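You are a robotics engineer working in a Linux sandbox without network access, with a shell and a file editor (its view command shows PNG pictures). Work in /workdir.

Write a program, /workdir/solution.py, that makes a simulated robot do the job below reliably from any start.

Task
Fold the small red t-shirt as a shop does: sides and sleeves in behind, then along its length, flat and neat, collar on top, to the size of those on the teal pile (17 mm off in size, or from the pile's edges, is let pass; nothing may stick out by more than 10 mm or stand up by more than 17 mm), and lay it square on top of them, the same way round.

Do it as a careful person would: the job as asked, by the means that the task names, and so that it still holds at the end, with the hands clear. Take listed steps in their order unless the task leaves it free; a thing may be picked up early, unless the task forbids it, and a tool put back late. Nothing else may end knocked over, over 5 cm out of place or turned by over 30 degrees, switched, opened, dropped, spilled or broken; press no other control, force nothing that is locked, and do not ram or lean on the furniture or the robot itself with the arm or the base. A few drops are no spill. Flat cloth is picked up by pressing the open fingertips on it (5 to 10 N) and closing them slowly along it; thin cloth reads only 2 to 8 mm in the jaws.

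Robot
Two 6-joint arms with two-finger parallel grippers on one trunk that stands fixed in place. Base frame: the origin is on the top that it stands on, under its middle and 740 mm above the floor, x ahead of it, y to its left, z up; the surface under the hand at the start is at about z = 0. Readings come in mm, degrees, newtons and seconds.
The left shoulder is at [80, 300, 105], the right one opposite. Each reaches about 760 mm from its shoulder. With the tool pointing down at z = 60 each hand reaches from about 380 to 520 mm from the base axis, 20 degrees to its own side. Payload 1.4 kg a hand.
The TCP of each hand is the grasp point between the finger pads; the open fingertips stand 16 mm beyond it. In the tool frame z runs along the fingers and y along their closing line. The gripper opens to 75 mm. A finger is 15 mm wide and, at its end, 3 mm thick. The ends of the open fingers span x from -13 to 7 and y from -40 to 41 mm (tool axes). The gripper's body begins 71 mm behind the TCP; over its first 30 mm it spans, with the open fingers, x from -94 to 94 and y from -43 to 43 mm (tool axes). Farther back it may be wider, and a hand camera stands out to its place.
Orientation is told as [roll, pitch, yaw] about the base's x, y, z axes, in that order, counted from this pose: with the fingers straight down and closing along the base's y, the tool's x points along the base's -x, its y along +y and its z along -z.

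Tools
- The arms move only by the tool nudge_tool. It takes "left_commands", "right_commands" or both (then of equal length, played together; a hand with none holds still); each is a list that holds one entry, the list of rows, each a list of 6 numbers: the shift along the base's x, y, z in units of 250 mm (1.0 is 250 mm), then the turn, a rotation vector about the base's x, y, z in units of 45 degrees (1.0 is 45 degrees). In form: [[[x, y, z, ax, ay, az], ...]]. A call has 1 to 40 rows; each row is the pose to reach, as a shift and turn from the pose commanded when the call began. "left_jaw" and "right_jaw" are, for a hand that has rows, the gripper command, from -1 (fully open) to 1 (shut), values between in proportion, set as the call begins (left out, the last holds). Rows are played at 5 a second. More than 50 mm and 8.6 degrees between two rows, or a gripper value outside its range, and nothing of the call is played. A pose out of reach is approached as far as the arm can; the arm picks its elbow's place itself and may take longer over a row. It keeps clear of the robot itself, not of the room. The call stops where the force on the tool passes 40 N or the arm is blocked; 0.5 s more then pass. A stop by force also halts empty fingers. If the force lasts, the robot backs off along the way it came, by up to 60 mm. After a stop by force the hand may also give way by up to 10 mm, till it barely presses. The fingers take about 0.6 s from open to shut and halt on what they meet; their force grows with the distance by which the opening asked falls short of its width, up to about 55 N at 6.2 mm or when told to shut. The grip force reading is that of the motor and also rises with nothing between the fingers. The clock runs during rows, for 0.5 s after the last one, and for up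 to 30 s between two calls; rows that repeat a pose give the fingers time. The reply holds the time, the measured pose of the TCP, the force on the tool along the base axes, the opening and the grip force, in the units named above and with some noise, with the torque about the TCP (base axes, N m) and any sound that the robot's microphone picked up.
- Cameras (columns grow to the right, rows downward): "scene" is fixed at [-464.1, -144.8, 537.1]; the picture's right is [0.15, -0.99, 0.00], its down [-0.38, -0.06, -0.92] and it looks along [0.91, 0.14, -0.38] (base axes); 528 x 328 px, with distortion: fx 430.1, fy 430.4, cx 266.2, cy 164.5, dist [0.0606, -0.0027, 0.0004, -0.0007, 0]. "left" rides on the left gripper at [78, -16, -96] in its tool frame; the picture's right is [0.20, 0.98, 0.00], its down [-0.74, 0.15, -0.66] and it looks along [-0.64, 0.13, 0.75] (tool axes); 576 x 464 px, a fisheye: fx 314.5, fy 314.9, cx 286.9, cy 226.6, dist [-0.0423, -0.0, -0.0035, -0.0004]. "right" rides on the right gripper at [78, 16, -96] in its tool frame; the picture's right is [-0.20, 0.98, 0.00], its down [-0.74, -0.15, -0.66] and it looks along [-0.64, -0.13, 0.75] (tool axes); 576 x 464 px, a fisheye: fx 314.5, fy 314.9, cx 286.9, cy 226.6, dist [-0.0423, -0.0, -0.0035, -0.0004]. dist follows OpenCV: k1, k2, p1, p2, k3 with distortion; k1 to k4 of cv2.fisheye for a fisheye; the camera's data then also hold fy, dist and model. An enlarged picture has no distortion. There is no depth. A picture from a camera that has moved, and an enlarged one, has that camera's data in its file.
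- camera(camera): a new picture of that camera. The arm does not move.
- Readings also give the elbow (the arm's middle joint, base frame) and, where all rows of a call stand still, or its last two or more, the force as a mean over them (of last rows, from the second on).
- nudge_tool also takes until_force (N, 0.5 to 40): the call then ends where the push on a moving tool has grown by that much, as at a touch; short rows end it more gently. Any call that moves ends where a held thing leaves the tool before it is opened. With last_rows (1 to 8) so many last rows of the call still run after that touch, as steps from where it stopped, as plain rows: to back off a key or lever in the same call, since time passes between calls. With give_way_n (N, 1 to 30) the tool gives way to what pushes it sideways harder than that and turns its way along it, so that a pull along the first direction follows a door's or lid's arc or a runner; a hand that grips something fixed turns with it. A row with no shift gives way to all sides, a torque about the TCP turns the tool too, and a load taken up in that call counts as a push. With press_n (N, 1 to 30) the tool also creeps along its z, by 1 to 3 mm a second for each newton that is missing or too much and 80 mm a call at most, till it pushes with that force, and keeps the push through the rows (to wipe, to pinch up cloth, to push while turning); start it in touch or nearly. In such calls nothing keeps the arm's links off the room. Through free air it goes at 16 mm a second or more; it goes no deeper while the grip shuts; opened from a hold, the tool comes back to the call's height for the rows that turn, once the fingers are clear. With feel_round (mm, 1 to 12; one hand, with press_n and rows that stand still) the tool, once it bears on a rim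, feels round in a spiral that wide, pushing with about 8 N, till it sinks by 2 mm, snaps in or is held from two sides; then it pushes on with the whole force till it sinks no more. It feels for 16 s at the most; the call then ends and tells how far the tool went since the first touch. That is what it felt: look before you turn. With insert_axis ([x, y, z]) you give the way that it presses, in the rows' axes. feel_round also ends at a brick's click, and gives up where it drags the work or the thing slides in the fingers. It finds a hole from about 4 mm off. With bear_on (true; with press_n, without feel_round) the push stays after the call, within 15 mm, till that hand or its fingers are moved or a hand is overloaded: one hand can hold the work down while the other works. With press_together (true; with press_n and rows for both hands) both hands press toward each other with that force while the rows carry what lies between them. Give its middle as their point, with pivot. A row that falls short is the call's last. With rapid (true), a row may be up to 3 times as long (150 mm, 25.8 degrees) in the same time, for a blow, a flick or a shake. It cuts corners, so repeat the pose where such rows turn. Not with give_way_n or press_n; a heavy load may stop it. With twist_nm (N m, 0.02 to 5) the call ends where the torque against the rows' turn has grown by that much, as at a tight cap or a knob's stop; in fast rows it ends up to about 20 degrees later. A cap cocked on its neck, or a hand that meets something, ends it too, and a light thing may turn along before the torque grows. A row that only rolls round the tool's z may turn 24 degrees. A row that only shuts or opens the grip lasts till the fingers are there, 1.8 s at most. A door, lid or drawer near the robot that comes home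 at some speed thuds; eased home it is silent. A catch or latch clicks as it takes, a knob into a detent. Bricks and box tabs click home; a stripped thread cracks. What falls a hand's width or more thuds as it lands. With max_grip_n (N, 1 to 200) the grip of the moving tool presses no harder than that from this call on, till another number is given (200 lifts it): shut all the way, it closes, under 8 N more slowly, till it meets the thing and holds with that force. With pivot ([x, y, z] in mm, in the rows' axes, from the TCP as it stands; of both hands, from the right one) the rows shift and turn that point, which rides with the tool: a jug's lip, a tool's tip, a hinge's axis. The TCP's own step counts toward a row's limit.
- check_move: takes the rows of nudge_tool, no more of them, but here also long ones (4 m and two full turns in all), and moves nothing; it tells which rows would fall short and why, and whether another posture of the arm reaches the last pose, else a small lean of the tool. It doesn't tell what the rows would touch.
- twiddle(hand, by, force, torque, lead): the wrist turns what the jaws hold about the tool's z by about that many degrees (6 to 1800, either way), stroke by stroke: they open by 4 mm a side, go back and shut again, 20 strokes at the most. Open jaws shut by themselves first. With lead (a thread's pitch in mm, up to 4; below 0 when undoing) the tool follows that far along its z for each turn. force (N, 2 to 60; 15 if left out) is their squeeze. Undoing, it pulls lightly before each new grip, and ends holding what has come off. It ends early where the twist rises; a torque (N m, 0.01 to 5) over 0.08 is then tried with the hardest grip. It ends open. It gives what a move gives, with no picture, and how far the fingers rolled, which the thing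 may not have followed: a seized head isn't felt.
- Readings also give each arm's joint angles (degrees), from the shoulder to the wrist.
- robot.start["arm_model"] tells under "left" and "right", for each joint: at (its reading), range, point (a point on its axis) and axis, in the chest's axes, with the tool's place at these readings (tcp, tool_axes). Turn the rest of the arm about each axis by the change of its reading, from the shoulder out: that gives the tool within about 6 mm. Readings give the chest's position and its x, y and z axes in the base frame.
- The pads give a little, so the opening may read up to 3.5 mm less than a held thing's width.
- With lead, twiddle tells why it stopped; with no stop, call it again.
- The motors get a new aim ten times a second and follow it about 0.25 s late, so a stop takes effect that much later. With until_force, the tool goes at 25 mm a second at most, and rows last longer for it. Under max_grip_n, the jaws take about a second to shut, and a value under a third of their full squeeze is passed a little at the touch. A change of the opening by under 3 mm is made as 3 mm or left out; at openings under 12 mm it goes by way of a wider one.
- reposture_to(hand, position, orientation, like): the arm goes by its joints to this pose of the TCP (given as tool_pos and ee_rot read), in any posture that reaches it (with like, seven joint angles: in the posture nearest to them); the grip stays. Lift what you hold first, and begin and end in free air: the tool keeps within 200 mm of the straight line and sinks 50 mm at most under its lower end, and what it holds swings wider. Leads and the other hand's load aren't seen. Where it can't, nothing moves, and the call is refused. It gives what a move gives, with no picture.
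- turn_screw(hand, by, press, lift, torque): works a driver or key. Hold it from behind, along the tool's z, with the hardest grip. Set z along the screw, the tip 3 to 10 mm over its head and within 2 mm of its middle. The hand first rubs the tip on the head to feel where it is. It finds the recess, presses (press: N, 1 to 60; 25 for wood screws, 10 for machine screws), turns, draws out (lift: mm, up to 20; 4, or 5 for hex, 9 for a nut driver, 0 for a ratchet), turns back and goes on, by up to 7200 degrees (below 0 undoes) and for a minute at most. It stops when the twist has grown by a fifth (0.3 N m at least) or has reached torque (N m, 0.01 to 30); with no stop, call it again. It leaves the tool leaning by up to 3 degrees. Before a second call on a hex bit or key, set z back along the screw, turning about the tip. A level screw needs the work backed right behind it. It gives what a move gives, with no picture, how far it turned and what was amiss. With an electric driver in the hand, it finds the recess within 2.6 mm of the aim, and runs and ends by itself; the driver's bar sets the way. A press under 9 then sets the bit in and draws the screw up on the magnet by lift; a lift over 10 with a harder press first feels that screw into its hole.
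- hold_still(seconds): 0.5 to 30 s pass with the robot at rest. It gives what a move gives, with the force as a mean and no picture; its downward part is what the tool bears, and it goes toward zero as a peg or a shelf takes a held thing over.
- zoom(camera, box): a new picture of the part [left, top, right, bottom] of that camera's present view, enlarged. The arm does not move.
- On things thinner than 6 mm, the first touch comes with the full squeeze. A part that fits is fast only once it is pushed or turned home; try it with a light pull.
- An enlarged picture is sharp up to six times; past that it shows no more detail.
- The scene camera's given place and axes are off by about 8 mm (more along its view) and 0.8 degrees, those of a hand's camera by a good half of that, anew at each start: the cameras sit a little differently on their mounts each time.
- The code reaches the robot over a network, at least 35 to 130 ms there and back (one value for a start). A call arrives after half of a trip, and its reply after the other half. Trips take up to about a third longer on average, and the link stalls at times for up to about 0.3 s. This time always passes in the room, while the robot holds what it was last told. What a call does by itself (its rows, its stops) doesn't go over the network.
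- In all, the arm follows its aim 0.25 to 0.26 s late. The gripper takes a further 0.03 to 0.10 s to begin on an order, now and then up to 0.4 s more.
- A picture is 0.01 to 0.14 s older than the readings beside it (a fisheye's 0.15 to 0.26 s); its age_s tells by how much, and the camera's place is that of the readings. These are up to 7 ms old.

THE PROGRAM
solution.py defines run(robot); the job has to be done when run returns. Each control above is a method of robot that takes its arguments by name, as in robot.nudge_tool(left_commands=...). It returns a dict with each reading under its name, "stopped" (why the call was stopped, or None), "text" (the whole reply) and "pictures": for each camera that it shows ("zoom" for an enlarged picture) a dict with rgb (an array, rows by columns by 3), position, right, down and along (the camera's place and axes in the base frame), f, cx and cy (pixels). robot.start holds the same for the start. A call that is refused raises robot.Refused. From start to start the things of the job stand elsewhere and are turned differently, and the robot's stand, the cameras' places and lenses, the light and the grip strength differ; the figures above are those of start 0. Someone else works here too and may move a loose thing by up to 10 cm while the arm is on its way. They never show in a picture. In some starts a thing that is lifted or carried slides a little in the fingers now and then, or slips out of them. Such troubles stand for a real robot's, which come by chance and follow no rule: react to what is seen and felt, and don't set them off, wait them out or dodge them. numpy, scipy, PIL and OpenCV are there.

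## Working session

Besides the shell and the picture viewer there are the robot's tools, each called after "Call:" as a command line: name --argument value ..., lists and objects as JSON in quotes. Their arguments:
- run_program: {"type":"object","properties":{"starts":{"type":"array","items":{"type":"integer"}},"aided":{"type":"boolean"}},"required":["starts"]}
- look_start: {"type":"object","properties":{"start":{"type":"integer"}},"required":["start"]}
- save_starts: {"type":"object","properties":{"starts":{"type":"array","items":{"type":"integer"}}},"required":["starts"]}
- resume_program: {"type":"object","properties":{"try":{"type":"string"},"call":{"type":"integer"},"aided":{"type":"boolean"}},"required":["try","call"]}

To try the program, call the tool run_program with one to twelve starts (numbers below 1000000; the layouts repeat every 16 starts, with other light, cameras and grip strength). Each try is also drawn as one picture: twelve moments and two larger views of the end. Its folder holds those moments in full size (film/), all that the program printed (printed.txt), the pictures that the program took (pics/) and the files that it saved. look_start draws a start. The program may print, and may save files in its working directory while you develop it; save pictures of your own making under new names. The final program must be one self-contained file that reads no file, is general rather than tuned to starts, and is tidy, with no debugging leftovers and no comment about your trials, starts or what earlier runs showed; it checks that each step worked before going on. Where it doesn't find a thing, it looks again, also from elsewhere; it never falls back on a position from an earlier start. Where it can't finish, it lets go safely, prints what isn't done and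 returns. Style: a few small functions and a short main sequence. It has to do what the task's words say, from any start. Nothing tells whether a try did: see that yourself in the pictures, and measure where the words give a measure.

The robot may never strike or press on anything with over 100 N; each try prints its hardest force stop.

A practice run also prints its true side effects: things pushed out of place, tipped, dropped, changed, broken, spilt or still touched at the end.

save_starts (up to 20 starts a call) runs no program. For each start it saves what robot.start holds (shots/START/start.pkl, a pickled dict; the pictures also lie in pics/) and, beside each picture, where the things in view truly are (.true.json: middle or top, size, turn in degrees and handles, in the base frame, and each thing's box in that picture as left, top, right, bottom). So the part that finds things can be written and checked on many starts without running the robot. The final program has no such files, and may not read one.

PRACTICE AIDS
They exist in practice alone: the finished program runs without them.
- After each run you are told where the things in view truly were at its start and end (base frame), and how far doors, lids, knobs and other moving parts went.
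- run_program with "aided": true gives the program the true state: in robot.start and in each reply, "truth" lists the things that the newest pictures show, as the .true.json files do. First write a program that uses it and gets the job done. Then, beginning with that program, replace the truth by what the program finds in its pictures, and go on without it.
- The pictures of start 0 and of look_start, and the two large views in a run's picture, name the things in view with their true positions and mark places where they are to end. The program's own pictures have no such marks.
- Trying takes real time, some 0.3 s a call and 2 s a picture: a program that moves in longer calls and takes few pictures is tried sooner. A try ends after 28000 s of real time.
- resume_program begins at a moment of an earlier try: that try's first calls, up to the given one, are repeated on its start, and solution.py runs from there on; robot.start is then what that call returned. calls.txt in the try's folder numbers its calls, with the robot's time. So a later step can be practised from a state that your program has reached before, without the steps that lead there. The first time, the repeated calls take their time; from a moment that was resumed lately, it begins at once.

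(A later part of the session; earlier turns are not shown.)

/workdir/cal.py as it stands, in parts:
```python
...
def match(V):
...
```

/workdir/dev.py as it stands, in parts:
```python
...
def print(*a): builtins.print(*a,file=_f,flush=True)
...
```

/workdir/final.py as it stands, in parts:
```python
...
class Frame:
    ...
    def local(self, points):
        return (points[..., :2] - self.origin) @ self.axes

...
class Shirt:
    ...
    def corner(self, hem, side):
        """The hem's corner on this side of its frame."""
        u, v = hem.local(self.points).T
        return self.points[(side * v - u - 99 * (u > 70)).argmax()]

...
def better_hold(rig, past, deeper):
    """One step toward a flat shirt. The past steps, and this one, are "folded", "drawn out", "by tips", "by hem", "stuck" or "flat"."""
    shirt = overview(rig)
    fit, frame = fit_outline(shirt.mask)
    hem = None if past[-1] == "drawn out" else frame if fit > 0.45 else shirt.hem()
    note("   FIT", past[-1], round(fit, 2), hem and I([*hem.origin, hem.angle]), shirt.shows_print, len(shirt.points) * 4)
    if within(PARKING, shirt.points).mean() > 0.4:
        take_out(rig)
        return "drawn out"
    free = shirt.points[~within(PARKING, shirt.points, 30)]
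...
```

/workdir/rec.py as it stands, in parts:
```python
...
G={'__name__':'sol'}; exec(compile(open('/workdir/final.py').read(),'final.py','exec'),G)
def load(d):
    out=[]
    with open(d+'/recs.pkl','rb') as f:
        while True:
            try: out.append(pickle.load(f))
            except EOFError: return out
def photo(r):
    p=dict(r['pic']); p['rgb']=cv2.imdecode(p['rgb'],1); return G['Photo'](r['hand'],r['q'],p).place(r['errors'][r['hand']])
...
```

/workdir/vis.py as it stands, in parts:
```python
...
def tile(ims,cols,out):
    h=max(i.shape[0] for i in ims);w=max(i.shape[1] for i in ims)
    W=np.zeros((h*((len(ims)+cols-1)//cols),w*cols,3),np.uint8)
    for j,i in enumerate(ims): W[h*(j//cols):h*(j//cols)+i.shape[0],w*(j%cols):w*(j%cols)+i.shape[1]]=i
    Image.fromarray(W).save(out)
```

```bash
cd /workdir && cat src/e_grip.py src/h_fold.py src/z_dev.py
```

```text
# ---------------------------------------------------------------- pinching cloth

def overview(rig, z=4):
    shirt = Shirt(rig.look({hand: [3, *ABOVE] for hand in HANDS}), z)
    if len(shirt.points) < 2000:
        raise Failed("the shirt is not on the table")
    return shirt


def grip_at(rig, hand, spot, closing, twist=0.0, tilt=(0, 0)):
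    """The stop for a pinch that closes nearly along this heading, with both fingertips on the table and room to twist."""
    out = heading(at(spot, 0) - base(hand))

    def cost(stop, R):
        askew = abs((stop[3] - closing) % 180 - 90)
        uneven = abs(R[2, 1] + np.radians(along(stop[3] + 90) @ tilt))
        return askew + 500 * max(uneven - 0.04, 0) + 0.3 * max(abs(stop[3] - out + twist) - 90, 0) + 60 * (1 + R[2, 2])

    return rig.best(hand, [np.r_[spot, TOUCH, out + roll, tilt] for roll in range(-114, 115, 3)], cost)


def grip_pair(rig, grip):
    """Both hands' stops grip(hand, lean), with the least lean that keeps the arms apart."""
    for lean in 8, 16, 23, 30:
        grips = {hand: grip(hand, lean) for hand in HANDS}
        if grips["left"][1] - grips["right"][1] > 100 and clearance({hand: rig.upright(hand, grips[hand]) for hand in HANDS}) > 55:
            return grips
    raise Failed("the arms would meet")


def raised(hand, stop, z):
    """This stop at another height, and far enough ahead of the arm's own base for that."""
    x, y = base(hand)[:2]
    ahead = x + np.sqrt(max(0, (215 if z > 100 else 175) ** 2 - (stop[1] - y) ** 2))
    return np.r_[max(stop[0], ahead), stop[1], z, stop[3:]]


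def aside(hand, stop):
    """A stop well above this one, on the hand's own side of the table."""
    return raised(hand, np.r_[stop[0], SIDE[hand] * max(SIDE[hand] * stop[1], 155), stop[2:]], max(stop[2], 170))


def press(rig, hands, force):
    """Press the fingertips down till they sink no farther."""
    for _ in range(5):
        before = {hand: rig.place(hand)[2] for hand in hands}
        rig.stay(hands, rows=4, press_n=force)
        if all(before[hand] - rig.place(hand)[2] < 2 for hand in hands):
            break


def pinch(rig, grips, opening=44, height=0):
    """Press the open fingertips on cloth of about this height at these stops, and close them."""
    rig.withdraw(set(HANDS) - set(grips))
    rig.go({hand: [aside(hand, stop), raised(hand, stop, 110 + height), raised(hand, stop, 65 + height)] for hand, stop in grips.items()}, jaws=opening)
    rig.carry({hand: [stop + np.r_[(10 + height) * np.tan(np.radians(stop[4:])), 10 + height, 0, 0, 0]] for hand, stop in grips.items()}, step=30)
    press(rig, grips, 6)
    rig.stay(grips, jaws=0, press_n=6)
    if not all(map(rig.holds, grips)):
        let_go(rig, grips)
        raise Missed("the fingers closed on nothing")


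def check_hold(rig, hands):
    for hand in hands:
        if not rig.holds(hand):
            raise Failed(f"the cloth slipped from the {hand} hand")


def let_go(rig, hands, opening=40, away=None):
    """Open the fingers and draw them out along their length, or by this shift."""
    rig.stay(hands, jaws=opening)
    stops = {hand: np.r_[rig.place(hand) + (-35 * chain(hand, rig.reading(hand))[3][:, 2] if away is None else away), rig.aim[hand]] for hand in hands}
    rig.carry({hand: [raised(hand, stop, stop[2]), raised(hand, stop, max(stop[2] + 20, 110)), aside(hand, stop)] for hand, stop in stops.items()})


def insist(step, rig, *arguments):
    """Do a step; where its pinch misses, do it again with a fresh look and the pinch farther in."""
    for deeper in 0, 4, 9:
        try:
            return step(rig, *arguments, deeper)
        except Missed:
            note("   MISSED")
            continue
    raise Failed("the fingers keep missing the cloth")


def release(rig):
    """After a failure: put down what hangs from a hand and open both. Tells whether cloth hung there."""
    holding = [hand for hand in HANDS if rig.holds(hand) and rig.place(hand)[2] > 110]
    with suppress(Failed):
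        if len(holding) == 2:
            rig.stay(["left"], jaws=OPEN)
            rig.carry({"left": [aside("left", np.r_[rig.place("left") + [0, 90, 30], rig.aim["left"]])]})
        if holding:
            rig.withdraw([other(holding[-1])])
            trail(rig, holding[-1])
    for hand in HANDS:
        with suppress(Failed):
            if rig.place(hand)[2] < 160:
                let_go(rig, [hand])
    return bool(holding)


# ---------------------------------------------------------------- folding the sides in

HEM_AT = 76    # the x to which the hem is drawn, so that the shoulders lie on the table


def turn_over(rig, hand, spot, out, goal, opening, height=14):
    """Pinch the edge at this spot, which faces this heading, carry it over in an arc to the goal, and let go."""
    inward = (4 - opening / 2) * along(out)
    pinch(rig, {hand: grip_at(rig, hand, spot + inward, out, tilt=6 * along(out))}, opening)
    start, (yaw, *tilt) = rig.place(hand)[:2], rig.aim[hand]
    way = goal - start + (opening / 2 - 12) * along(out)
    path = [(*start + way * (1 - np.cos(np.pi * k)) / 2, TOUCH + height * k + 0.35 * np.linalg.norm(way) * np.sin(np.pi * k),
             yaw, *tilt + 41 * k * unit(way)) for k in np.linspace(0, 1, 9)[1:]]
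    rig.carry({hand: path}, step=32)
    rig.carry({hand: path[-1:]})
    check_hold(rig, [hand])
    let_go(rig, [hand], 28, at(35 * unit(way), 18))


def fold_corner(rig, frame, side, deeper):
    shirt, p = overview(rig, 5), V[side]
    out = frame.angle + 90 * side
    spot = shirt.edge(frame(p["hem_u"], 100 * side), out)
    u, v = frame.local(spot)
    line = side * V["hem"] / 2
    note("   CORNER", "spot", I([u, v]), "line", round(line))
    if abs(side * v - HALF[0, 1]) > 25:
        raise Failed("the shirt has shifted")
    turn_over(rig, HANDS[side < 0], spot, out, frame(u + p["hem_du"], 2 * line - v), 28 + 2 * deeper)


def fold_sleeve(rig, frame, side, deeper):
    shirt, p = overview(rig, 5), V[side]
    out = frame.angle + 105 * side
    spot = shirt.edge(frame(p["u"] + 17, 130 * side), out)
    u, v = frame.local(spot)
    line = side * V["chest"] / 2
    note("   SLEEVE", "spot", I([u, v]), "line", round(line))
    turn_over(rig, HANDS[side < 0], spot, out, frame(u + p["du"], 2 * line - side * max(abs(v), 185)), p["open"] + 2 * deeper, 14 if side > 0 else V["second"])


def pinch_end(rig, opening, deeper):
    """Pinch both corners of the folded cloth's far end. Returns its frame and length, the hands' place in that, and half their distance."""
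    shirt = overview(rig, 8)
    (frame, length), grips = shirt.axis(), {}
    u, v = frame.local(shirt.points).T
    note("   STRIP", I([np.ptp(u), np.ptp(v)]), I(frame.origin), round(frame.angle), "edges", *[I([v[abs(u - a) < 3].max(), v[abs(u - a) < 3].min()]) for a in np.linspace(u.min() + 25, u.max() - 45, 6)])
    for hand in HANDS:
        s = SIDE[hand]
        v = s * max(s * frame.local(shirt.edge(frame(length - 50, 0), frame.angle + 90 * s))[1] - 13 - deeper, 72)
        u = frame.local(shirt.edge(frame(length - 80, v - 8 * s), frame.angle))[0] - opening / 2 + 7 - deeper
        grips[hand] = np.r_[frame(u, v), TOUCH, frame.angle - 90 * s, frame.axes @ [6, 25 * s]]
    pinch(rig, grips, opening + deeper, 6)
    left, right = (frame.local(rig.place(hand)) for hand in HANDS)
    return frame, length, (left + right) / 2, (left - right)[1] / 2


def sweep(rig, frame, half, legs, step=32):
    """Carry both hands, half their distance to either side of the frame's u axis, through these (u, z, lean toward u)."""
    rig.carry({hand: [(*frame(u, SIDE[hand] * max(half, 74)), z, frame.angle - 90 * SIDE[hand], *frame.axes @ [lean, 25 * SIDE[hand]]) for u, z, lean in legs]
               for hand in HANDS}, step=step)
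    check_hold(rig, HANDS)


def draw_in(rig):
    """Slide the folded strip toward the robot under the open fingertips."""
    for tries in range(5):
        hem, length = overview(rig, 8).axis()
        note("   STRIP hem", I([*hem.origin, hem.angle]), round(length))
        if hem.origin[0] < HEM_AT + 11 + 4 * tries:
            return
        start, end, pose = hem(105, 0), (HEM_AT + 105 - 16, 0), (0, -8, 0)
        rig.withdraw(["right"])
        rig.go({"left": [(*start, z, *pose) for z in (170, 110, 70)]}, jaws=OPEN)
        rig.carry({"left": [(*start, TOUCH + 16, *pose)]}, step=30)
        press(rig, ["left"], 4)
        rig.carry({"left": [(*end, rig.place("left")[2], *pose)]}, step=15, press_n=4)
        rig.carry({"left": [(*rig.place("left")[:2], z, *pose) for z in (70, 170)]})
    raise Failed("the shirt would not slide")


def check_size(photos, z, size, slack):
    """Fail unless the folded cloth is about this long and wide, and fills its outline."""
    shirt = Shirt(photos, z)
    found = np.ptp(shirt.axis()[0].local(shirt.points), axis=0)
    note("   PACK size", I(found), round(4 * len(shirt.points) / found.prod(), 2))
    if np.any(np.abs(found - size) > slack) or 4 * len(shirt.points) < 0.75 * found.prod():
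        raise Failed(f"the folded shirt measures {found[0]:.0f} by {found[1]:.0f} mm")


def fold_sides(rig):
    frame = fit_outline(overview(rig).mask)[1]
    for side in 1, -1:
        insist(fold_corner, rig, frame, side)
        insist(fold_sleeve, rig, frame, side)
    draw_in(rig)
    check_size(close_look(rig), 12, (430, 192), (35, 30))


# ---------------------------------------------------------------- onto the pile

def fold_across(rig, deeper):
    """Lift the strip by its shoulders and turn its upper part over the lower one, toward the robot."""
    strip, _, (start, _), half = pinch_end(rig, 40, deeper)
    start = max(start, 510 - strip.origin[0])
    end, arc = start - 2 * (PILE[0] - 20), V["arc"]
    for legs in ([(start, TOUCH + 20, 0), (start - 8, 70, 0), (start - 45, 135, -5)], [(start - 110, arc + 10, -10)], [(start - 220, arc, -10)],
                 [(end + 64, 95, -8)], [(end, 56, -2)], [(end, 46, -2)]):
        sweep(rig, strip, half + 8, legs)
    let_go(rig, HANDS, 28, np.array([-6, 0, 35]))


def draw_onto(rig, pile, deeper):
    """Take the folded shirt by its fold and draw it up onto the pile, which stands just beyond and may be dragged along a little."""
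    pack, length, (start, aside), half = pinch_end(rig, V["wad"], deeper)
    lane, end, lift = Frame(pile(0, aside), pile.angle), start - length / 2 - 7, PILE_TOP + V["lift"]
    sweep(rig, pack, half + 6, [(start - 5, 60, 0), (start, lift, 0)], 25)
    for legs in [(-80, lift, 0), (0, lift, 0)], [(end - 22, PILE_TOP + 48, 0)]:
        sweep(rig, lane, half + 6, legs, 22)
    for z in 36, 30, 30:
        sweep(rig, lane, half + 6, [(end + dragged([rig.photo(hand) for hand in HANDS], pile), PILE_TOP + z, 0)], 22)
    let_go(rig, HANDS, 30, at(8 * along(pile.angle), 34))


def close_look(rig):
    return [photo for q in ([12, *ABOVE], [3, *ABOVE], [0, *FARTHER]) for photo in rig.look({hand: q for hand in HANDS})]


def lumps(photos, floor, limit):
    """The spots at which the shirt stands higher than this above what it lies on, highest first."""
    shirt, found = Shirt(photos, floor + 20), []
    centre, size = (shirt.points.min(0) + shirt.points.max(0)) / 2, np.ptp(shirt.points, axis=0)
    points = grid(centre, size, 0)[..., :2]
    height = heights(photos, centre, size, floor + np.arange(0, 72, 1.5)) - floor
    cells = np.round((points - TABLE[0, 0, :2]) / 2).astype(int)
    height = cv2.morphologyEx(height * (depth_in(shirt.mask)[cells[..., 0], cells[..., 1]] > 16), cv2.MORPH_OPEN, np.ones((5, 5)))
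    note("   PACK", I(centre), I(size), "height", I(np.percentile(height[height > 0], [10, 50, 90, 99, 100])))
    while height.max() > limit:
        found.append(points[np.unravel_index(height.argmax(), height.shape)])
        height[np.linalg.norm(points - found[-1], axis=-1) < 42] = 0
    return found


def pat(rig, spots, floor):
    """Press the cloth flat at these spots."""
    for hand in HANDS:
        stops = [np.r_[max(x, 122), y, 0, heading(at([x, y], 0) - base(hand)) - 20 * SIDE[hand]] 
                 for x, y in spots if HANDS[bool(y < 0)] == hand and x < 495]
        if not stops:
            continue
        rig.withdraw([other(hand)])
        rig.go({hand: [raised(hand, stops[0], 190)]}, jaws=30)
        for stop in stops:
            rig.carry({hand: [np.r_[stop[:2], floor + z, stop[3]] for z in (85, 36)]})
            rig.stay([hand], rows=4, press_n=8)
            rig.carry({hand: [np.r_[stop[:2], floor + 85, stop[3]]]})
        rig.carry({hand: [raised(hand, stops[-1], 190)]})


def flatten(rig, floor, limit, rounds):
    """Pat down what stands higher than the limit."""
    for _ in range(rounds):
        spots = lumps(close_look(rig), floor, limit)
        if not spots:
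            return
        pat(rig, spots[:5], floor)


def stack(rig, pile):
    """Bring the pile up to the folded shirt, and lay that on top."""
    pack, length = overview(rig, 18).axis()
    goal = Frame(pack(length + 36 + PILE[0] / 2, 0), pack.angle)
    note("   GOAL", I([*goal.origin, goal.angle]))
    if goal.origin[0] > 475:
        raise Failed("the folded shirt leaves no room for the pile")
    move_pile(rig, find_pile, pile, goal, 20, 6)
    pile = find_pile(close_look(rig))
    if not pile:
        raise Failed("the pile is not in view")
    insist(draw_onto, rig, pile)
    flatten(rig, PILE_TOP, 32, 2)
    check_size(close_look(rig), PILE_TOP + 14, PILE, 17)


# ================= development harness
import os, pickle, time, traceback, inspect
START = int(os.getcwd().split("start")[-1])
_log = open("log.txt", "w"); _recs = []; _t0 = time.time(); _n = [0]
def I(v): return ",".join(str(int(round(x))) for x in v)
def note(*a): print(*a, file=_log, flush=True)
def _where(): return "/".join(f.function for f in inspect.stack(0)[::-1] if f.filename.endswith("solution.py") and f.function[0] not in "_<" and f.function not in ("run", "follow", "look", "go", "carry", "stay", "photo", "nudge"))
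def _truth(r):
    for t in r.get("truth") or []:
        if "red" in t["name"]: return t
_nudge, _photo, _run = Rig.nudge, Rig.photo, run
SCENE = True; CAP = 7200
def _nt(t):
    if t: note("   truth", *[I(c) for c in t["own_corners"]], "neck", I(t["neck"]), "open", t["lies_open"], "top", t["top_z"])
def _save(rec):
    with open("recs.pkl", "ab") as f: pickle.dump(rec, f)
def _nudge2(self, rows, jaws=None, **o):
    if time.time() - _t0 > CAP: raise TimeoutError
    t = time.time(); _n[0] += 1; _nudge(self, rows, jaws, **o); r = self.state
    note(f"#{_n[0]} t={r['time']:.0f} real {time.time()-t:.0f}/{time.time()-_t0:.0f} {_where()} n={len(list(rows.values())[0])}",
         *[f"| {h[0]} {I(self.place(h))} {I(r[h+'_ee_rot'])} F{I(r[h+'_force'])} w{r[h+'_width']:.1f} g{r[h+'_grip_force']:.0f}" for h in rows], r["stopped"] or "")
    ex = [l for l in r["text"].split("\n") if not l.startswith(("time", "left_", "right_", "chest", "left joints", "right joints", "stops so"))]
    if ex: note("   TEXT", str(ex)[:300])
    if SCENE and any(self.holds(h) for h in HANDS) and max(self.place(h)[2] for h in HANDS if self.holds(h)) > 60 and "pinch" not in _where() and len(list(rows.values())[0]) > 1:
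        _n[0] += 1; p = self.robot.camera(camera="scene"); _save(dict(n=_n[0], scene=cv2.imencode(".jpg", p["pictures"]["scene"]["rgb"])[1], where=_where(), truth=p.get("truth"))); _nt(_truth(p))
def _photo2(self, hand):
    _n[0] += 1; r = self.robot.camera(camera=hand); pic = dict(r["pictures"][hand])
    photo = Photo(hand, self.reading(hand), pic).place(self.errors[hand])
    pic["rgb"] = cv2.imencode(".png", pic["rgb"])[1]
    _save(dict(n=_n[0], hand=hand, q=photo.q, pic=pic, errors=self.errors, where=_where(), truth=r.get("truth"), places={h: self.place(h) for h in HANDS}))
    t = _truth(r)
    if "calibrate" not in _where(): _nt(t)
    return photo
_pinch, _let_go = pinch, let_go
def _close(rig, hands, tag):
    for h in hands:
        _n[0] += 1; p = rig.robot.camera(camera=h); _save(dict(n=_n[0], close=cv2.imencode(".jpg", p["pictures"][h]["rgb"])[1], hand=h, tag=tag, where=_where(), truth=p.get("truth")))
    _nt(_truth(p))
def pinch(rig, grips, *a, **k):
    _save(dict(n=_n[0], grips={h: (g[:2], g[3]) for h, g in grips.items()})); _pinch(rig, grips, *a, **k)
    if SCENE and any(w in _where() for w in ("fold_", "stack", "hem")): _close(rig, grips, "pinched")
def let_go(rig, hands, *a, **k):
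    if SCENE and any(w in _where() for w in ("fold_", "stack", "hem")): _close(rig, hands, "placed")
    _let_go(rig, hands, *a, **k)
Rig.nudge, Rig.photo = _nudge2, _photo2
def run(robot):
    try: _run(robot)
    except Exception as e: note('EXC', repr(e), [f'{f.name}:{f.lineno}' for f in traceback.extract_tb(e.__traceback__)]); print("EXC", repr(e)[:100])
```

```bash
cd /workdir && cat src/d_rig.py; cat hs.py; cat hw.py; ls runs | tail -30
```

```text
# ---------------------------------------------------------------- moving and looking

CAMERA = np.array([78, 0, -96])
ABOVE, FARTHER = [-10, 68, 82, 51, 89], [30, 45, 85, 51, 89]
SURVEY = [[5, 0, 80, 70, 80, 30], [6, 2, 73, 81, 54, 91], [-20, -12, 75, 81, 60, 90], [0, 20, 70, 75, 60, 100],
          [10, 28, 65, 40, 75, 0], [15, -25, 90, 70, 95, 0], [-15, -20, 110, 35, 55, 60],
          [-10, 20, 65, 60, 115, -90], [-35, 10, 80, 55, 125, -60], [-65, -15, 79, 81, 75, 99]]
OPEN = 75


class Rig:
    """The robot, with its readings corrected by the calibration."""

    def __init__(self, robot):
        self.robot, self.state = robot, dict(robot.start)
        self.errors = {hand: np.zeros(12) for hand in HANDS}
        self.aim = {hand: np.zeros(3) for hand in HANDS}

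    def reading(self, hand):
        return np.delete(self.state[hand + "_joint angles"], 2)

    def place(self, hand):
        q = self.reading(hand)
        return chain(hand, q + sag(hand, q) + self.errors[hand][:6])[2]

    def holds(self, hand):
        return 0.8 < self.state[hand + "_width"] < 25

    def joints(self, hand, p, R):
        """The readings at which the tool has this pose; None where it can't take it."""
        q = inverse(hand, p, R)
        camera = p + R @ CAMERA
        if q is None or (camera[2] < 260 and np.hypot(*(camera - base(hand))[:2]) < 108):
            return None
        q = q - self.errors[hand][:6]
        return q - sag(hand, q) if np.all((q > LIMITS[:, 0] + 3) & (q < LIMITS[:, 1] - 3)) else None

    def upright(self, hand, stop):
        """The joints for a stop: x, y, z, yaw, and the degrees by which the tool's top tilts toward x and y.

        The tool leans in or out beyond that as little as the reach needs.
        """
        p, yaw, tilt = np.array(stop[:3], float), stop[3], np.r_[stop[4:], 0, 0]
        out = heading(p - base(hand))
        roll = 110 + np.degrees(TOOL[0] / np.hypot(*(p - base(hand))[:2])) / 2
        tilted = Rotation.from_rotvec([-tilt[1], tilt[0], 0], degrees=True).as_matrix()
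        for lean in sorted(range(-39, 112, 3), key=abs):
            for most in roll, roll - 8, roll - 18:
                R = turn(at(along(out - 90), 0), lean) @ tilted @ turn(Z, out + np.clip(yaw - out, -most, most)) @ DOWN
                q = self.joints(hand, p, R)
                if q is not None:
                    return q
        raise Failed(f"the {hand} hand does not reach {p.round()}")

    def best(self, hand, stops, cost):
        """Of these stops, the one in reach with the least cost(stop, the tool's axes there)."""
        options = []
        for stop in stops:
            with suppress(Failed):
                options.append((cost(stop, chain(hand, self.upright(hand, stop) + self.errors[hand][:6])[3]), stop))
        if not options:
            raise Failed(f"the {hand} hand does not reach {stops[0][:2].round()}")
        return min(options, key=lambda option: option[0])[1]

    def nudge(self, rows, jaws=None, **options):
        for hand in rows:
            options[hand + "_commands"] = [np.array(rows[hand], float).tolist()]
            if jaws is not None:
                options[hand + "_jaw"] = 1 - 2 * jaws / OPEN
        try:
            self.state.update(self.robot.nudge_tool(**options))
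        except self.robot.Refused as refusal:
            raise Failed(refusal) from None

    def stay(self, hands, rows=1, **options):
        self.nudge({hand: np.zeros((rows, 6)) for hand in hands}, **options)

    def follow(self, routes, step=45, **options):
        """Play equally long lists of joint angles, in rows no longer than step."""
        hands = list(routes)
        stops = np.array([[self.reading(hand), *routes[hand]] for hand in hands]).swapaxes(0, 1)
        poses = [[chain(hand, q)[2:] for hand, q in zip(hands, stops[0])]]
        for a, b in zip(stops, stops[1:]):
            for count in range(1, 200):
                part = [[chain(hand, q)[2:] for hand, q in zip(hands, a + (b - a) * (k + 1) / count)] for k in range(count)]
                if all(np.linalg.norm(p - p0) < step and np.trace(R @ R0.T) > 1 + 2 * np.cos(np.radians(8.3))
                       for before, after in zip(poses[-1:] + part, part) for (p0, R0), (p, R) in zip(before, after)):
                    break
            poses += part
        for first in range(0, len(poses) - 1, 40):
            self.nudge({hand: [np.r_[(row[n][0] - poses[first][n][0]) / 250,
                                     Rotation.from_matrix(row[n][1] @ poses[first][n][1].T).as_rotvec(degrees=True) / 45]
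                               for row in poses[first + 1:first + 41]] for n, hand in enumerate(hands)}, **options)
            if self.state["stopped"]:
                raise Failed(self.state["stopped"])
        for hand, (p, _) in zip(hands, poses[-1]):
            if np.linalg.norm(self.state[hand + "_tool_pos"] - p) > 60:
                raise Failed(f"the {hand} arm stopped short of {p.round()}")

    def go(self, paths, **options):
        """Move the hands together from stop to stop, by their joints."""
        self.follow({hand: [self.upright(hand, stop) for stop in path] for hand, path in paths.items()}, **options)
        self.aim.update({hand: np.r_[path[-1], 0, 0][3:6] for hand, path in paths.items()})

    def carry(self, paths, step=45, **options):
        """The same along straight legs."""
        stops = np.array([[np.r_[self.place(hand), self.aim[hand]], *(np.r_[stop, 0, 0][:6] for stop in path)]
                          for hand, path in paths.items()]).swapaxes(0, 1)
        counts = np.linalg.norm(np.diff(stops, axis=0)[..., :3], axis=2).max(1) // (step - 5) + 1
        fine = np.vstack([np.linspace(a, b, int(count) + 1)[1:] for a, b, count in zip(stops, stops[1:], counts)])
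        self.go(dict(zip(paths, fine.swapaxes(0, 1))), step=step, **options)

    def photo(self, hand):
        picture = self.robot.camera(camera=hand)["pictures"][hand]
        return Photo(hand, self.reading(hand), picture).place(self.errors[hand])

    def look(self, postures):
        """Pictures from these joint angles, with the hands open."""
        self.follow({hand: [q, q, q] for hand, q in postures.items()}, jaws=OPEN)
        return [self.photo(hand) for hand in postures]

    def look_at(self, hand, target, swings=(-50, -25, 0)):
        """Pictures from high above this point, which lies in the part of the view that the fingers leave clear."""
        self.withdraw([other(hand)])
        swing = -45 - SIDE[hand] * heading(at(target, 0) - base(hand))
        return [photo for more in swings for photo in self.look({hand: [np.clip(swing + more, -135, 10), *ABOVE]})]

    def withdraw(self, hands):
        """Take these hands up and out of the way."""
        for hand in hands:
            if np.abs(self.reading(hand)[1:] - ABOVE).max() > 6 or self.reading(hand)[0] > -30:
                self.follow({hand: [[-35, *ABOVE]]})

    def search(self, hand, near, find):
        """The frame of a thing that is expected near this point; if it is not seen there, the hand looks all round."""
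        for swings in (-50, -25, 0), range(-85, 36, 24):
            found = find(self.look_at(hand, near, swings))
            if found:
                return found
        raise Failed(f"{find.__name__} sees nothing")


def calibrate(rig):
    """Look round with both hands and work out from the pictures how far the readings are off."""
    photos = [photo for q in SURVEY for photo in rig.look({hand: q for hand in HANDS})]
    rows = match_features(photos)
    if len(rows) < 300:
        raise Failed("the pictures show too little to calibrate the arms")
    fit_errors(photos, rows)
    rig.errors = fit_errors(photos, rows + 3 * match_grain(photos))[0]
"""hs.py RUN SIZE COLS 'python cond on (p,fit,pr,hem,s,k)': overviews of spread steps"""
from rec import *
import re
run,sz,cols,cond=sys.argv[1],int(sys.argv[2]),int(sys.argv[3]),sys.argv[4]; ims=[]
for d in sorted(glob.glob(f'runs/{run}_*')):
    s=int(d.split('start')[1]); L=open(d+'/log.txt').read().split('\n'); R=None; n=0; k=0
    for l in L:
        if l.startswith('#'): n=int(l.split()[0][1:])
        m=re.match(r'   FIT (.*?) ([0-9.]+) (\S+) (True|False) (\d+)',l)
        if not m: continue
        k+=1; p,fit,hem,pr=m[1],float(m[2]),m[3],m[4]=='True'
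        if not eval(cond): continue
        R=R or load(d); g=[r for r in R if 'pic' in r and n<r['n']<=n+2]
        im,px=top([photo(r) for r in g],4,(340,20),(520,640),640/sz); t=[x for r in g for x in r['truth'] or []]; marks(im,px,t)
        gr=next((r for r in R if 'grips' in r and r['n']>n),None)
        for h,(p_,y_) in (gr['grips'].items() if gr and gr['n']<n+8 else []): a=18*G['along'](y_+90); cv2.line(im,px(p_-a),px(p_+a),(0,255,0) if h=='left' else (0,255,255),2)
        cv2.putText(im,f"{s}.{k} {p[-4:]} {fit} {'P'*pr}",(2,12),0,.45,(255,255,255)); ims.append(im)
vis.tile(ims,cols,'v/a.png'); print(len(ims))
import glob,re,sys
for d in sorted(glob.glob(f'runs/{sys.argv[1]}_*')):
    s=d.split('start')[1]; k=0; out=[]; cur=None
    for l in open(d+'/log.txt'):
        m=re.match(r'   FIT (.*?) ([0-9.]+) (\S+) (True|False)',l)
        if m:
            k+=1
            if cur and m[1]=='by hem': out.append(f"{k}:{cur}>{m[2]}")
            cur=None; far=m[3]!='None' and abs(int(m[3].split(',')[2]))>90
        if 'lay_by_hem/pinch/pinch n=1' in l: cur=('F' if far else 'N')+' '+'/'.join(re.findall(r' w([0-9.]+)',l))
        if 'TAUT' in l and cur: cur+=' t'+l.split()[2]
        if 'lay_by_hem/lay_out/move' in l and cur: w='/'.join(re.findall(r' w([0-9.]+)',l))
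    print(s,' | '.join(out))
034_start89
034_start92
034_start93
034_start94
034_start95
035_start100
035_start102
035_start103
035_start104
035_start105
035_start108
035_start109
035_start110
035_start111
035_start96
035_start97
035_start99
036_start35
037_start112
037_start113
037_start114
037_start115
037_start116
037_start117
037_start118
037_start119
037_start120
037_start121
037_start122
037_start123
```

```bash
cd /workdir && python3 hw.py 037; python3 hw.py 035; for d in runs/037_*; do echo -n "${d: -3} "; grep 'FIT\|FAILED\|MISSED' $d/log.txt | sed 's/   FIT //; s/drawn out/D/; s/by tips/T/; s/by hem/H/; s/True/P/; s/False//; s/None//' | awk '{ if ($1=="FAILED"||$1=="MISSED") printf "[%s] ", substr($0,4,22); else { n=split($3,a,","); printf "%s%.2f%s%s ", $1,$2,(n==3?"@"a[3]:""),($0~/ P /?"P":"") } } END {print ""}'; done
```

```text
112 4:N 3.1/2.4 t390>0.27 | 6:F 3.1/3.4 t309>0.75 | 11:F 2.4/1.7 t316>0.71 | 12:N 2.4/2.4 t311>0.68 | 17:F 2.7/3.1 t311>0.81
113 5:F 2.3/3.1 t275>0.65 | 6:N 2.1/2.3 t316>0.67 | 7:N 2.1/2.3 t315>0.69
114 3:F 2.2/4.6 t496>0.32 | 4:F 1.9/1.3 t304>0.67 | 5:N 2.2/1.6 t293>0.63 | 11:F 1.9/2.2 t294>0.62
115 10:F 2.4/2.1 t313>0.53 | 11:N 2.1/2.8 t292>0.76
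116 4:F 2.5/2.3 t299>0.81
117 6:F 3.1/2.2 t294>0.9 | 18:F 3.0/2.4 t293>0.75
118 7:F 6.6/2.3 t302>0.7 | 8:N 2.4/2.0 t306>0.8
119 4:F 1.7/2.7 t298>0.66 | 5:N 1.1/1.3 t282>0.62 | 6:N 1.1/1.3 t279>0.57 | 10:F 2.1/2.7 t295>0.86
120 4:F 2.1/2.4 t316>0.57 | 5:N 3.1/2.1 t306>0.52 | 6:N 3.1/2.4 t297>0.66 | 11:F 2.1/2.4 t318>0.75
121 14:F 2.3/2.1 t303>0.53 | 15:N 2.3/1.9 t293>0.66 | 16:N 2.3/1.7 t290>0.59 | 24:F 2.1/1.9 t311>0.62 | 25:N 2.1/1.9 t301>0.55
122 5:F 3.4/1.8 t304>0.71 | 11:F 2.8/2.8 t313>0.8
123 5:F 2.2/2.9 t315>0.73 | 6:N 2.2/2.2 t302>0.93
100 
102 
103 
104 
105 
108 
109 
110 
111 
96 
97 
99 
112 D0.19 T0.20 T0.30@-6P H0.27P T0.39@-175 H0.75@2P D0.22 T0.26@-79P T0.23 T0.41@167 H0.71@0 H0.68@-2 [FAILED FOLD the shirt ] folded0.71@0 D0.19 T0.18 T0.34@-176 H0.81@-4 
113 D0.27 [MISSED] D0.26 T0.21 T0.33@-174P H0.65@0 H0.67@3 H0.69@0 [MISSED] 
114 D0.21 T0.19@-144 H0.32@179P H0.67@-3 H0.63@0 D0.34 T0.26 T0.36 T0.23P T0.34@-178 H0.62@-2P D0.25 [FAILED FOLD the shirt ] folded0.18 D0.19P T0.22 T0.24 T0.15 
115 D0.25 T0.19@-135 T0.19 [FAILED the left hand d] stuck0.19 D0.19 T0.17 T0.34@74 T0.22 T0.37@-167 H0.53@0 H0.76@4 
116 D0.23 T0.20 T0.35@-175P H0.81@-2 [MISSED] 
117 D0.20 T0.23 T0.27P T0.34@179 [MISSED] T0.33@178 H0.90@0P D0.24 T0.28@-102P T0.24 T0.17 T0.24 D0.25P T0.21 [FAILED FOLD the shirt ] folded0.27@-97 D0.22 T0.21 T0.37@-178 H0.75@-2P 
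118 D0.22 T0.19 T0.30 T0.24 T0.35@-169 [MISSED] T0.36@-171 H0.70@3 H0.80@3 
119 D0.19 T0.16 T0.39@172P H0.66@-3 H0.62@2 H0.57@-2 D0.26 T0.29 T0.39@171 H0.86@0 
120 D0.28 T0.20 T0.37@177P H0.57@-4 H0.52@10 H0.66@10 D0.35 T0.39@158 T0.25 T0.31@-165 H0.75@-6 
121 D0.19 [MISSED] D0.19 [MISSED] D0.20 [MISSED] [FAILED the fingers kee] stuck0.20 [MISSED] stuck0.20 [MISSED] stuck0.20 [MISSED] [FAILED the fingers kee] stuck0.20 D0.29 [MISSED] D0.28 T0.22 T0.16 T0.30@-180P [MISSED] T0.34@178P H0.53@-5 H0.66@-2 H0.59@-2 D0.26 T0.28 [FAILED FOLD the shirt ] folded0.37@179 D0.21 T0.29 T0.39@177 [MISSED] T0.40@175 H0.62@-6 H0.55@0 
122 D0.19 T0.16 T0.32P T0.35@-179 H0.71@4P D0.23 T0.31P T0.30@-119 T0.24P T0.31@168 H0.80@-1P D0.23 [FAILED FOLD the shirt ] folded0.23 D0.26P T0.21 [FAILED the left hand d] stuck0.21 D0.25P T0.20 T0.34 
123 D0.21 T0.17@-132 T0.24 T0.34@-170P H0.73@-2 H0.93@0 
```

```bash
cd /workdir && python3 hs.py 037 250 8 "p=='by hem'"
```

```text
36
```

View /workdir/v/a.png

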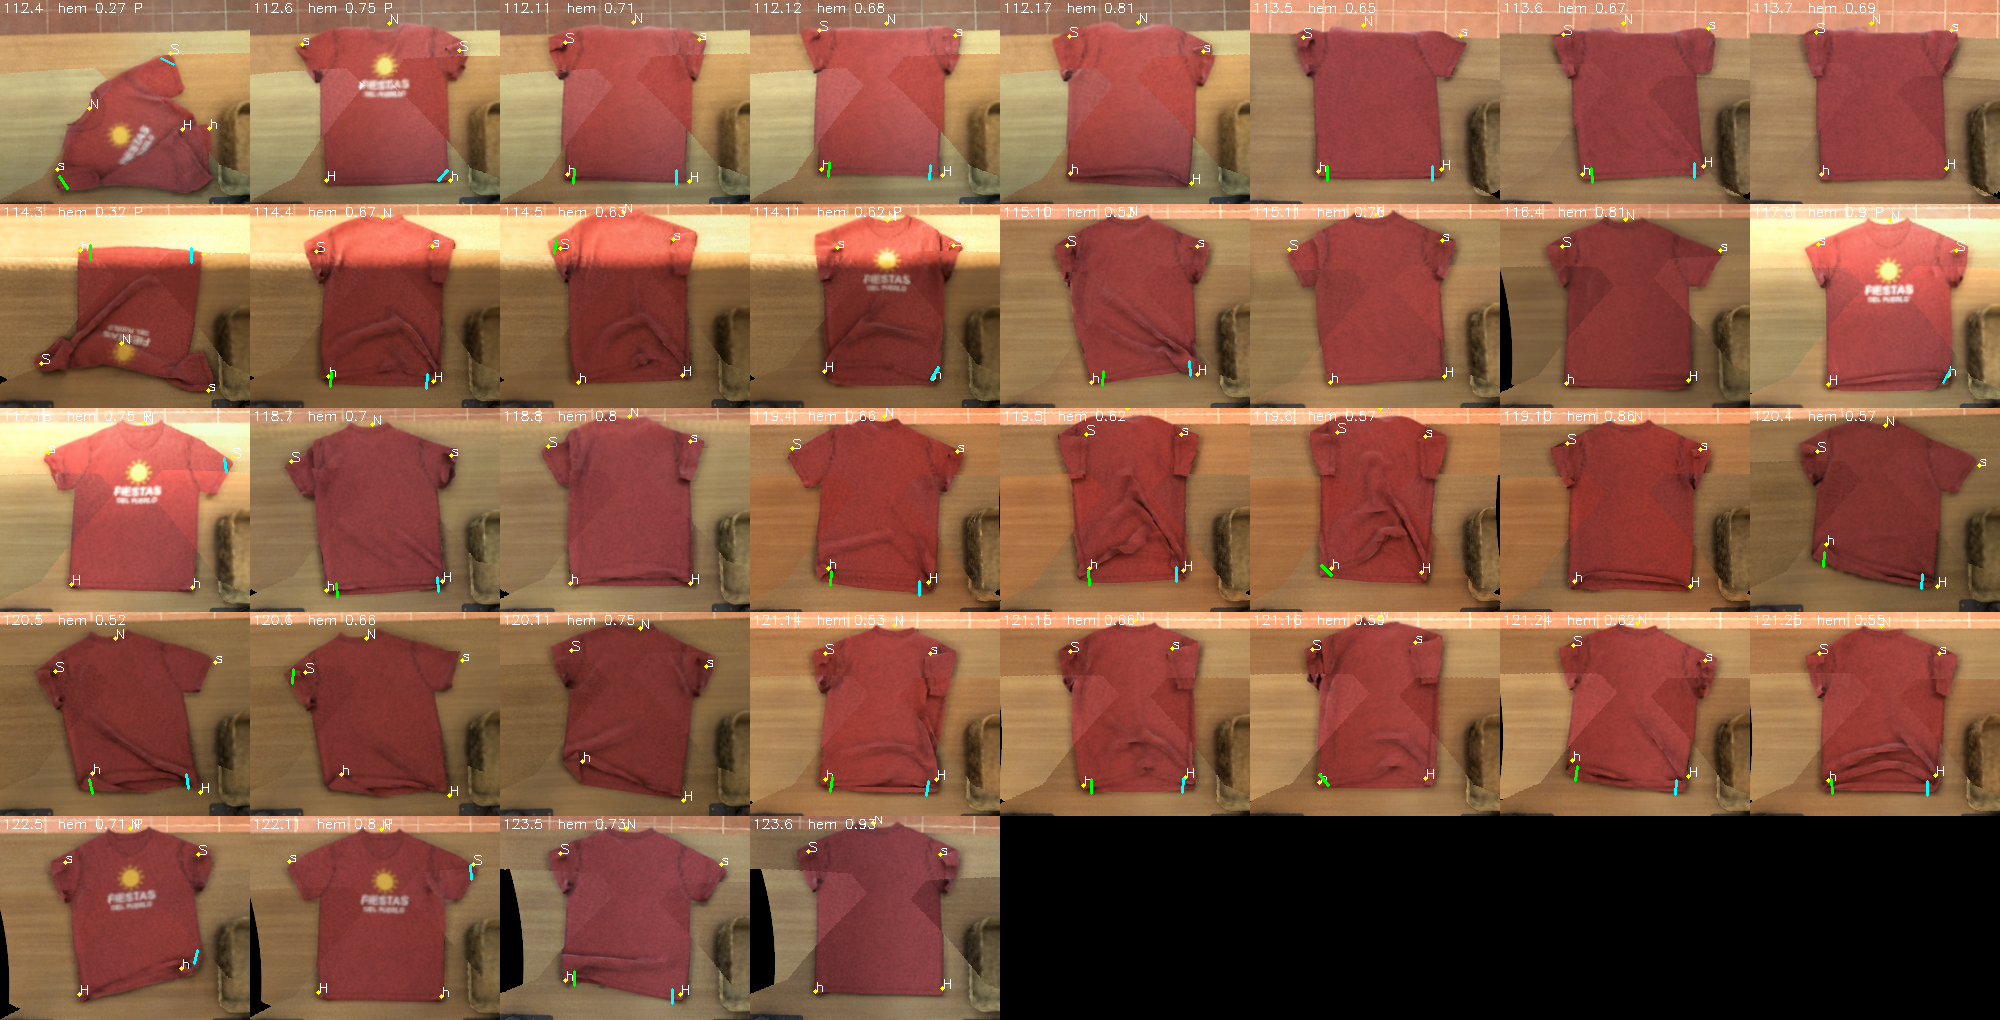

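```bash
cd /workdir && cat rec.py | head -40; cat > ft.py <<'EOF'
from rec import *
import re
run=sys.argv[1]; ims=[]
for d in sorted(glob.glob(f'runs/{run}_*')):
    s=int(d.split('start')[1]); L=open(d+'/log.txt').read().split('\n'); R=None; n=0; k=0
    for l in L:
        if l.startswith('#'): n=int(l.split()[0][1:])
        m=re.match(r'   FIT (.*?) ([0-9.]+) (\S+) (True|False) (\d+)',l)
        if not m: continue
        k+=1; p,fit=m[1],float(m[2])
        if p!='by hem' or fit<0.4: continue
        R=R or load(d); g=[r for r in R if 'pic' in r and n<r['n']<=n+2]; ph=[photo(r) for r in g]
        sh=G['Shirt'](ph); f,fr=G['fit_outline'](sh.mask); b,fb=G['fit_outline'](sh.mask,lambda u,v:u<240)
        c,size=fr(130,0),(300,340)
        h=G['heights'](ph,c,size,np.arange(-3,45,1.5)); pts=G['grid'](c,size,0); uv=fr.local(pts)
        ins=(uv[...,0]>15)&(uv[...,0]<260)&(abs(uv[...,1])<135)
        ho=cv2.morphologyEx(h,cv2.MORPH_OPEN,np.ones((3,3)))
        u,v=fr.local(sh.points).T
        wid=[int(np.ptp(v[abs(u-a)<4])) for a in (30,100,200)]
        cor=[fr.local(sh.corner(fr,sd)).round().astype(int).tolist() for sd in (1,-1)]
        print(f"{s}.{k} fit {fit} body {b:.2f} da {fb.angle-fr.angle:.1f} h",np.percentile(ho[ins],[10,50,90,97]).round(0),wid,cor)
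        im=cv2.applyColorMap(np.clip(ho*ins*8,0,255).astype(np.uint8)[::-1,::-1],cv2.COLORMAP_JET)[...,::-1].copy(); cv2.putText(im,f"{s}.{k}",(2,12),0,.45,(255,255,255)); ims.append(im)
vis.tile(ims,9,'v/a.png')
EOF
time python3 ft.py 037
```

```text
import pickle,cv2,numpy as np,sys,os,glob
sys.path.insert(0,'/workdir')
import vis
G={'__name__':'sol'}; exec(compile(open('/workdir/final.py').read(),'final.py','exec'),G)
def load(d):
    out=[]
    with open(d+'/recs.pkl','rb') as f:
        while True:
            try: out.append(pickle.load(f))
            except EOFError: return out
def photo(r):
    p=dict(r['pic']); p['rgb']=cv2.imdecode(p['rgb'],1); return G['Photo'](r['hand'],r['q'],p).place(r['errors'][r['hand']])
def scene(r): return cv2.imdecode(r['scene'],1)
def top(photos,z=4,centre=(350,30),size=(560,760),step=2.):
    pts=G['grid'](centre,size,z,step); tot=0; W=1e-9
    for p in photos:
        rgb,clear=p.sample(pts); w=clear*(G['unit'](p.eye-pts)[...,2]**20); tot=tot+rgb*w[...,None]; W=W+w
    return np.ascontiguousarray((tot/W[...,None]).astype(np.uint8)[::-1,::-1]),(lambda xy:(int((centre[1]+size[1]/2-xy[1])/step),int((centre[0]+size[0]/2-xy[0])/step)))
def marks(im,px,t):
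    if isinstance(t,list): t=next((x for x in t if 'red' in x['name']),None)
    if not t: return im
    for c,n in zip(t['own_corners']+[t['neck']],'HhSsN'):
        cv2.circle(im,px(c),2,(255,255,0),-1); cv2.putText(im,n,px(c),0,.45,(255,255,255))
    return im
112.6 fit 0.75 body 0.90 da 0.5 h [14. 16. 18. 38.] [312, 310, 322] [[3, 153], [5, -157]]
112.11 fit 0.71 body 0.87 da -0.5 h [15. 16. 20. 38.] [306, 318, 326] [[4, 157], [-2, -153]]
112.12 fit 0.68 body 0.89 da 1.0 h [14. 16. 20. 36.] [306, 318, 324] [[-2, 149], [2, -157]]
112.17 fit 0.81 body 0.92 da 1.0 h [14. 16. 20. 33.] [313, 318, 322] [[6, 150], [10, -155]]
113.5 fit 0.65 body 0.92 da 0.0 h [ 8.  9. 12. 33.] [320, 316, 316] [[8, 157], [8, -161]]
113.6 fit 0.67 body 0.91 da 0.0 h [ 8.  9. 14. 40.] [316, 316, 318] [[3, 151], [3, -159]]
113.7 fit 0.69 body 0.95 da 0.0 h [ 8.  9. 14. 39.] [324, 322, 324] [[0, 155], [8, -165]]
114.4 fit 0.67 body 0.72 da 0.0 h [ 0.  3. 15. 21.] [302, 306, 302] [[11, 144], [9, -149]]
114.5 fit 0.63 body 0.69 da 3.5 h [ 0.  3. 16. 22.] [298, 304, 302] [[-2, 137], [8, -153]]
114.11 fit 0.62 body 0.65 da 2.5 h [-2.  3. 10. 15.] [296, 300, 302] [[18, 134], [14, -153]]
115.10 fit 0.53 body 0.65 da 3.0 h [10. 15. 24. 32.] [284, 288, 312] [[7, 103], [27, -167]]
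115.11 fit 0.76 body 0.87 da -1.5 h [10. 14. 18. 33.] [304, 313, 319] [[8, 143], [1, -148]]
116.4 fit 0.81 body 0.91 da -0.5 h [-2.  0.  2.  3.] [324, 320, 310] [[1, 157], [5, -153]]
117.6 fit 0.9 body 0.90 da 1.0 h [ 8.  8.  9. 10.] [320, 318, 316] [[3, 155], [13, -151]]
117.18 fit 0.75 body 0.94 da -1.0 h [ 8.  8.  9. 10.] [320, 318, 316] [[3, 161], [2, -149]]
118.7 fit 0.7 body 0.79 da 0.0 h [ 3.  4.  9. 12.] [310, 308, 314] [[6, 139], [20, -166]]
118.8 fit 0.8 body 0.91 da -2.5 h [ 2.  3.  9. 21.] [314, 316, 312] [[9, 155], [-3, -159]]
119.4 fit 0.66 body 0.70 da -2.5 h [ 2.  3. 10. 21.] [298, 306, 302] [[14, 138], [2, -139]]
119.5 fit 0.62 body 0.61 da -0.5 h [ 2.  6. 18. 40.] [276, 284, 286] [[14, 118], [6, -153]]
119.6 fit 0.57 body 0.61 da -0.5 h [ 0.  4. 18. 42.] [278, 288, 288] [[7, 115], [0, -147]]
119.10 fit 0.86 body 0.89 da -2.0 h [ 0.  2. 20. 36.] [312, 314, 316] [[3, 149], [-1, -145]]
120.4 fit 0.57 body 0.76 da -6.0 h [ 6.  9. 20. 24.] [188, 314, 316] [[70, 154], [16, -148]]
120.5 fit 0.52 body 0.64 da -6.5 h [ 4.  8. 18. 24.] [255, 300, 311] [[47, 139], [-1, -155]]
120.6 fit 0.66 body 0.72 da 0.0 h [ 8. 10. 16. 21.] [242, 310, 316] [[56, 150], [-2, -153]]
120.11 fit 0.75 body 0.78 da -3.0 h [ 8.  9. 18. 22.] [282, 312, 312] [[42, 137], [5, -157]]
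121.14 fit 0.53 body 0.67 da 2.0 h [10. 14. 27. 39.] [303, 291, 301] [[8, 152], [21, -142]]
121.15 fit 0.66 body 0.74 da 1.5 h [10. 14. 24. 39.] [298, 300, 312] [[2, 129], [14, -153]]
121.16 fit 0.59 body 0.69 da 2.5 h [10. 14. 21. 39.] [300, 304, 304] [[6, 155], [14, -133]]
121.24 fit 0.62 body 0.82 da 0.0 h [ 9. 12. 22. 34.] [308, 313, 316] [[26, 151], [11, -155]]
121.25 fit 0.55 body 0.74 da 0.0 h [ 9. 12. 24. 34.] [300, 304, 308] [[6, 157], [4, -135]]
122.5 fit 0.71 body 0.80 da 6.5 h [ 6.  9. 21. 39.] [177, 317, 321] [[3, 155], [63, -150]]
122.11 fit 0.8 body 0.96 da 1.0 h [ 6.  9. 12. 34.] [318, 324, 320] [[0, 155], [0, -157]]
123.5 fit 0.73 body 0.80 da -7.0 h [-3. -2. 10. 22.] [314, 328, 318] [[33, 158], [-7, -143]]
123.6 fit 0.93 body 0.94 da 0.0 h [-3.  0.  2. 26.] [326, 326, 316] [[1, 163], [-1, -165]]
real	0m43.905s
user	0m42.623s
sys	0m1.743s
```

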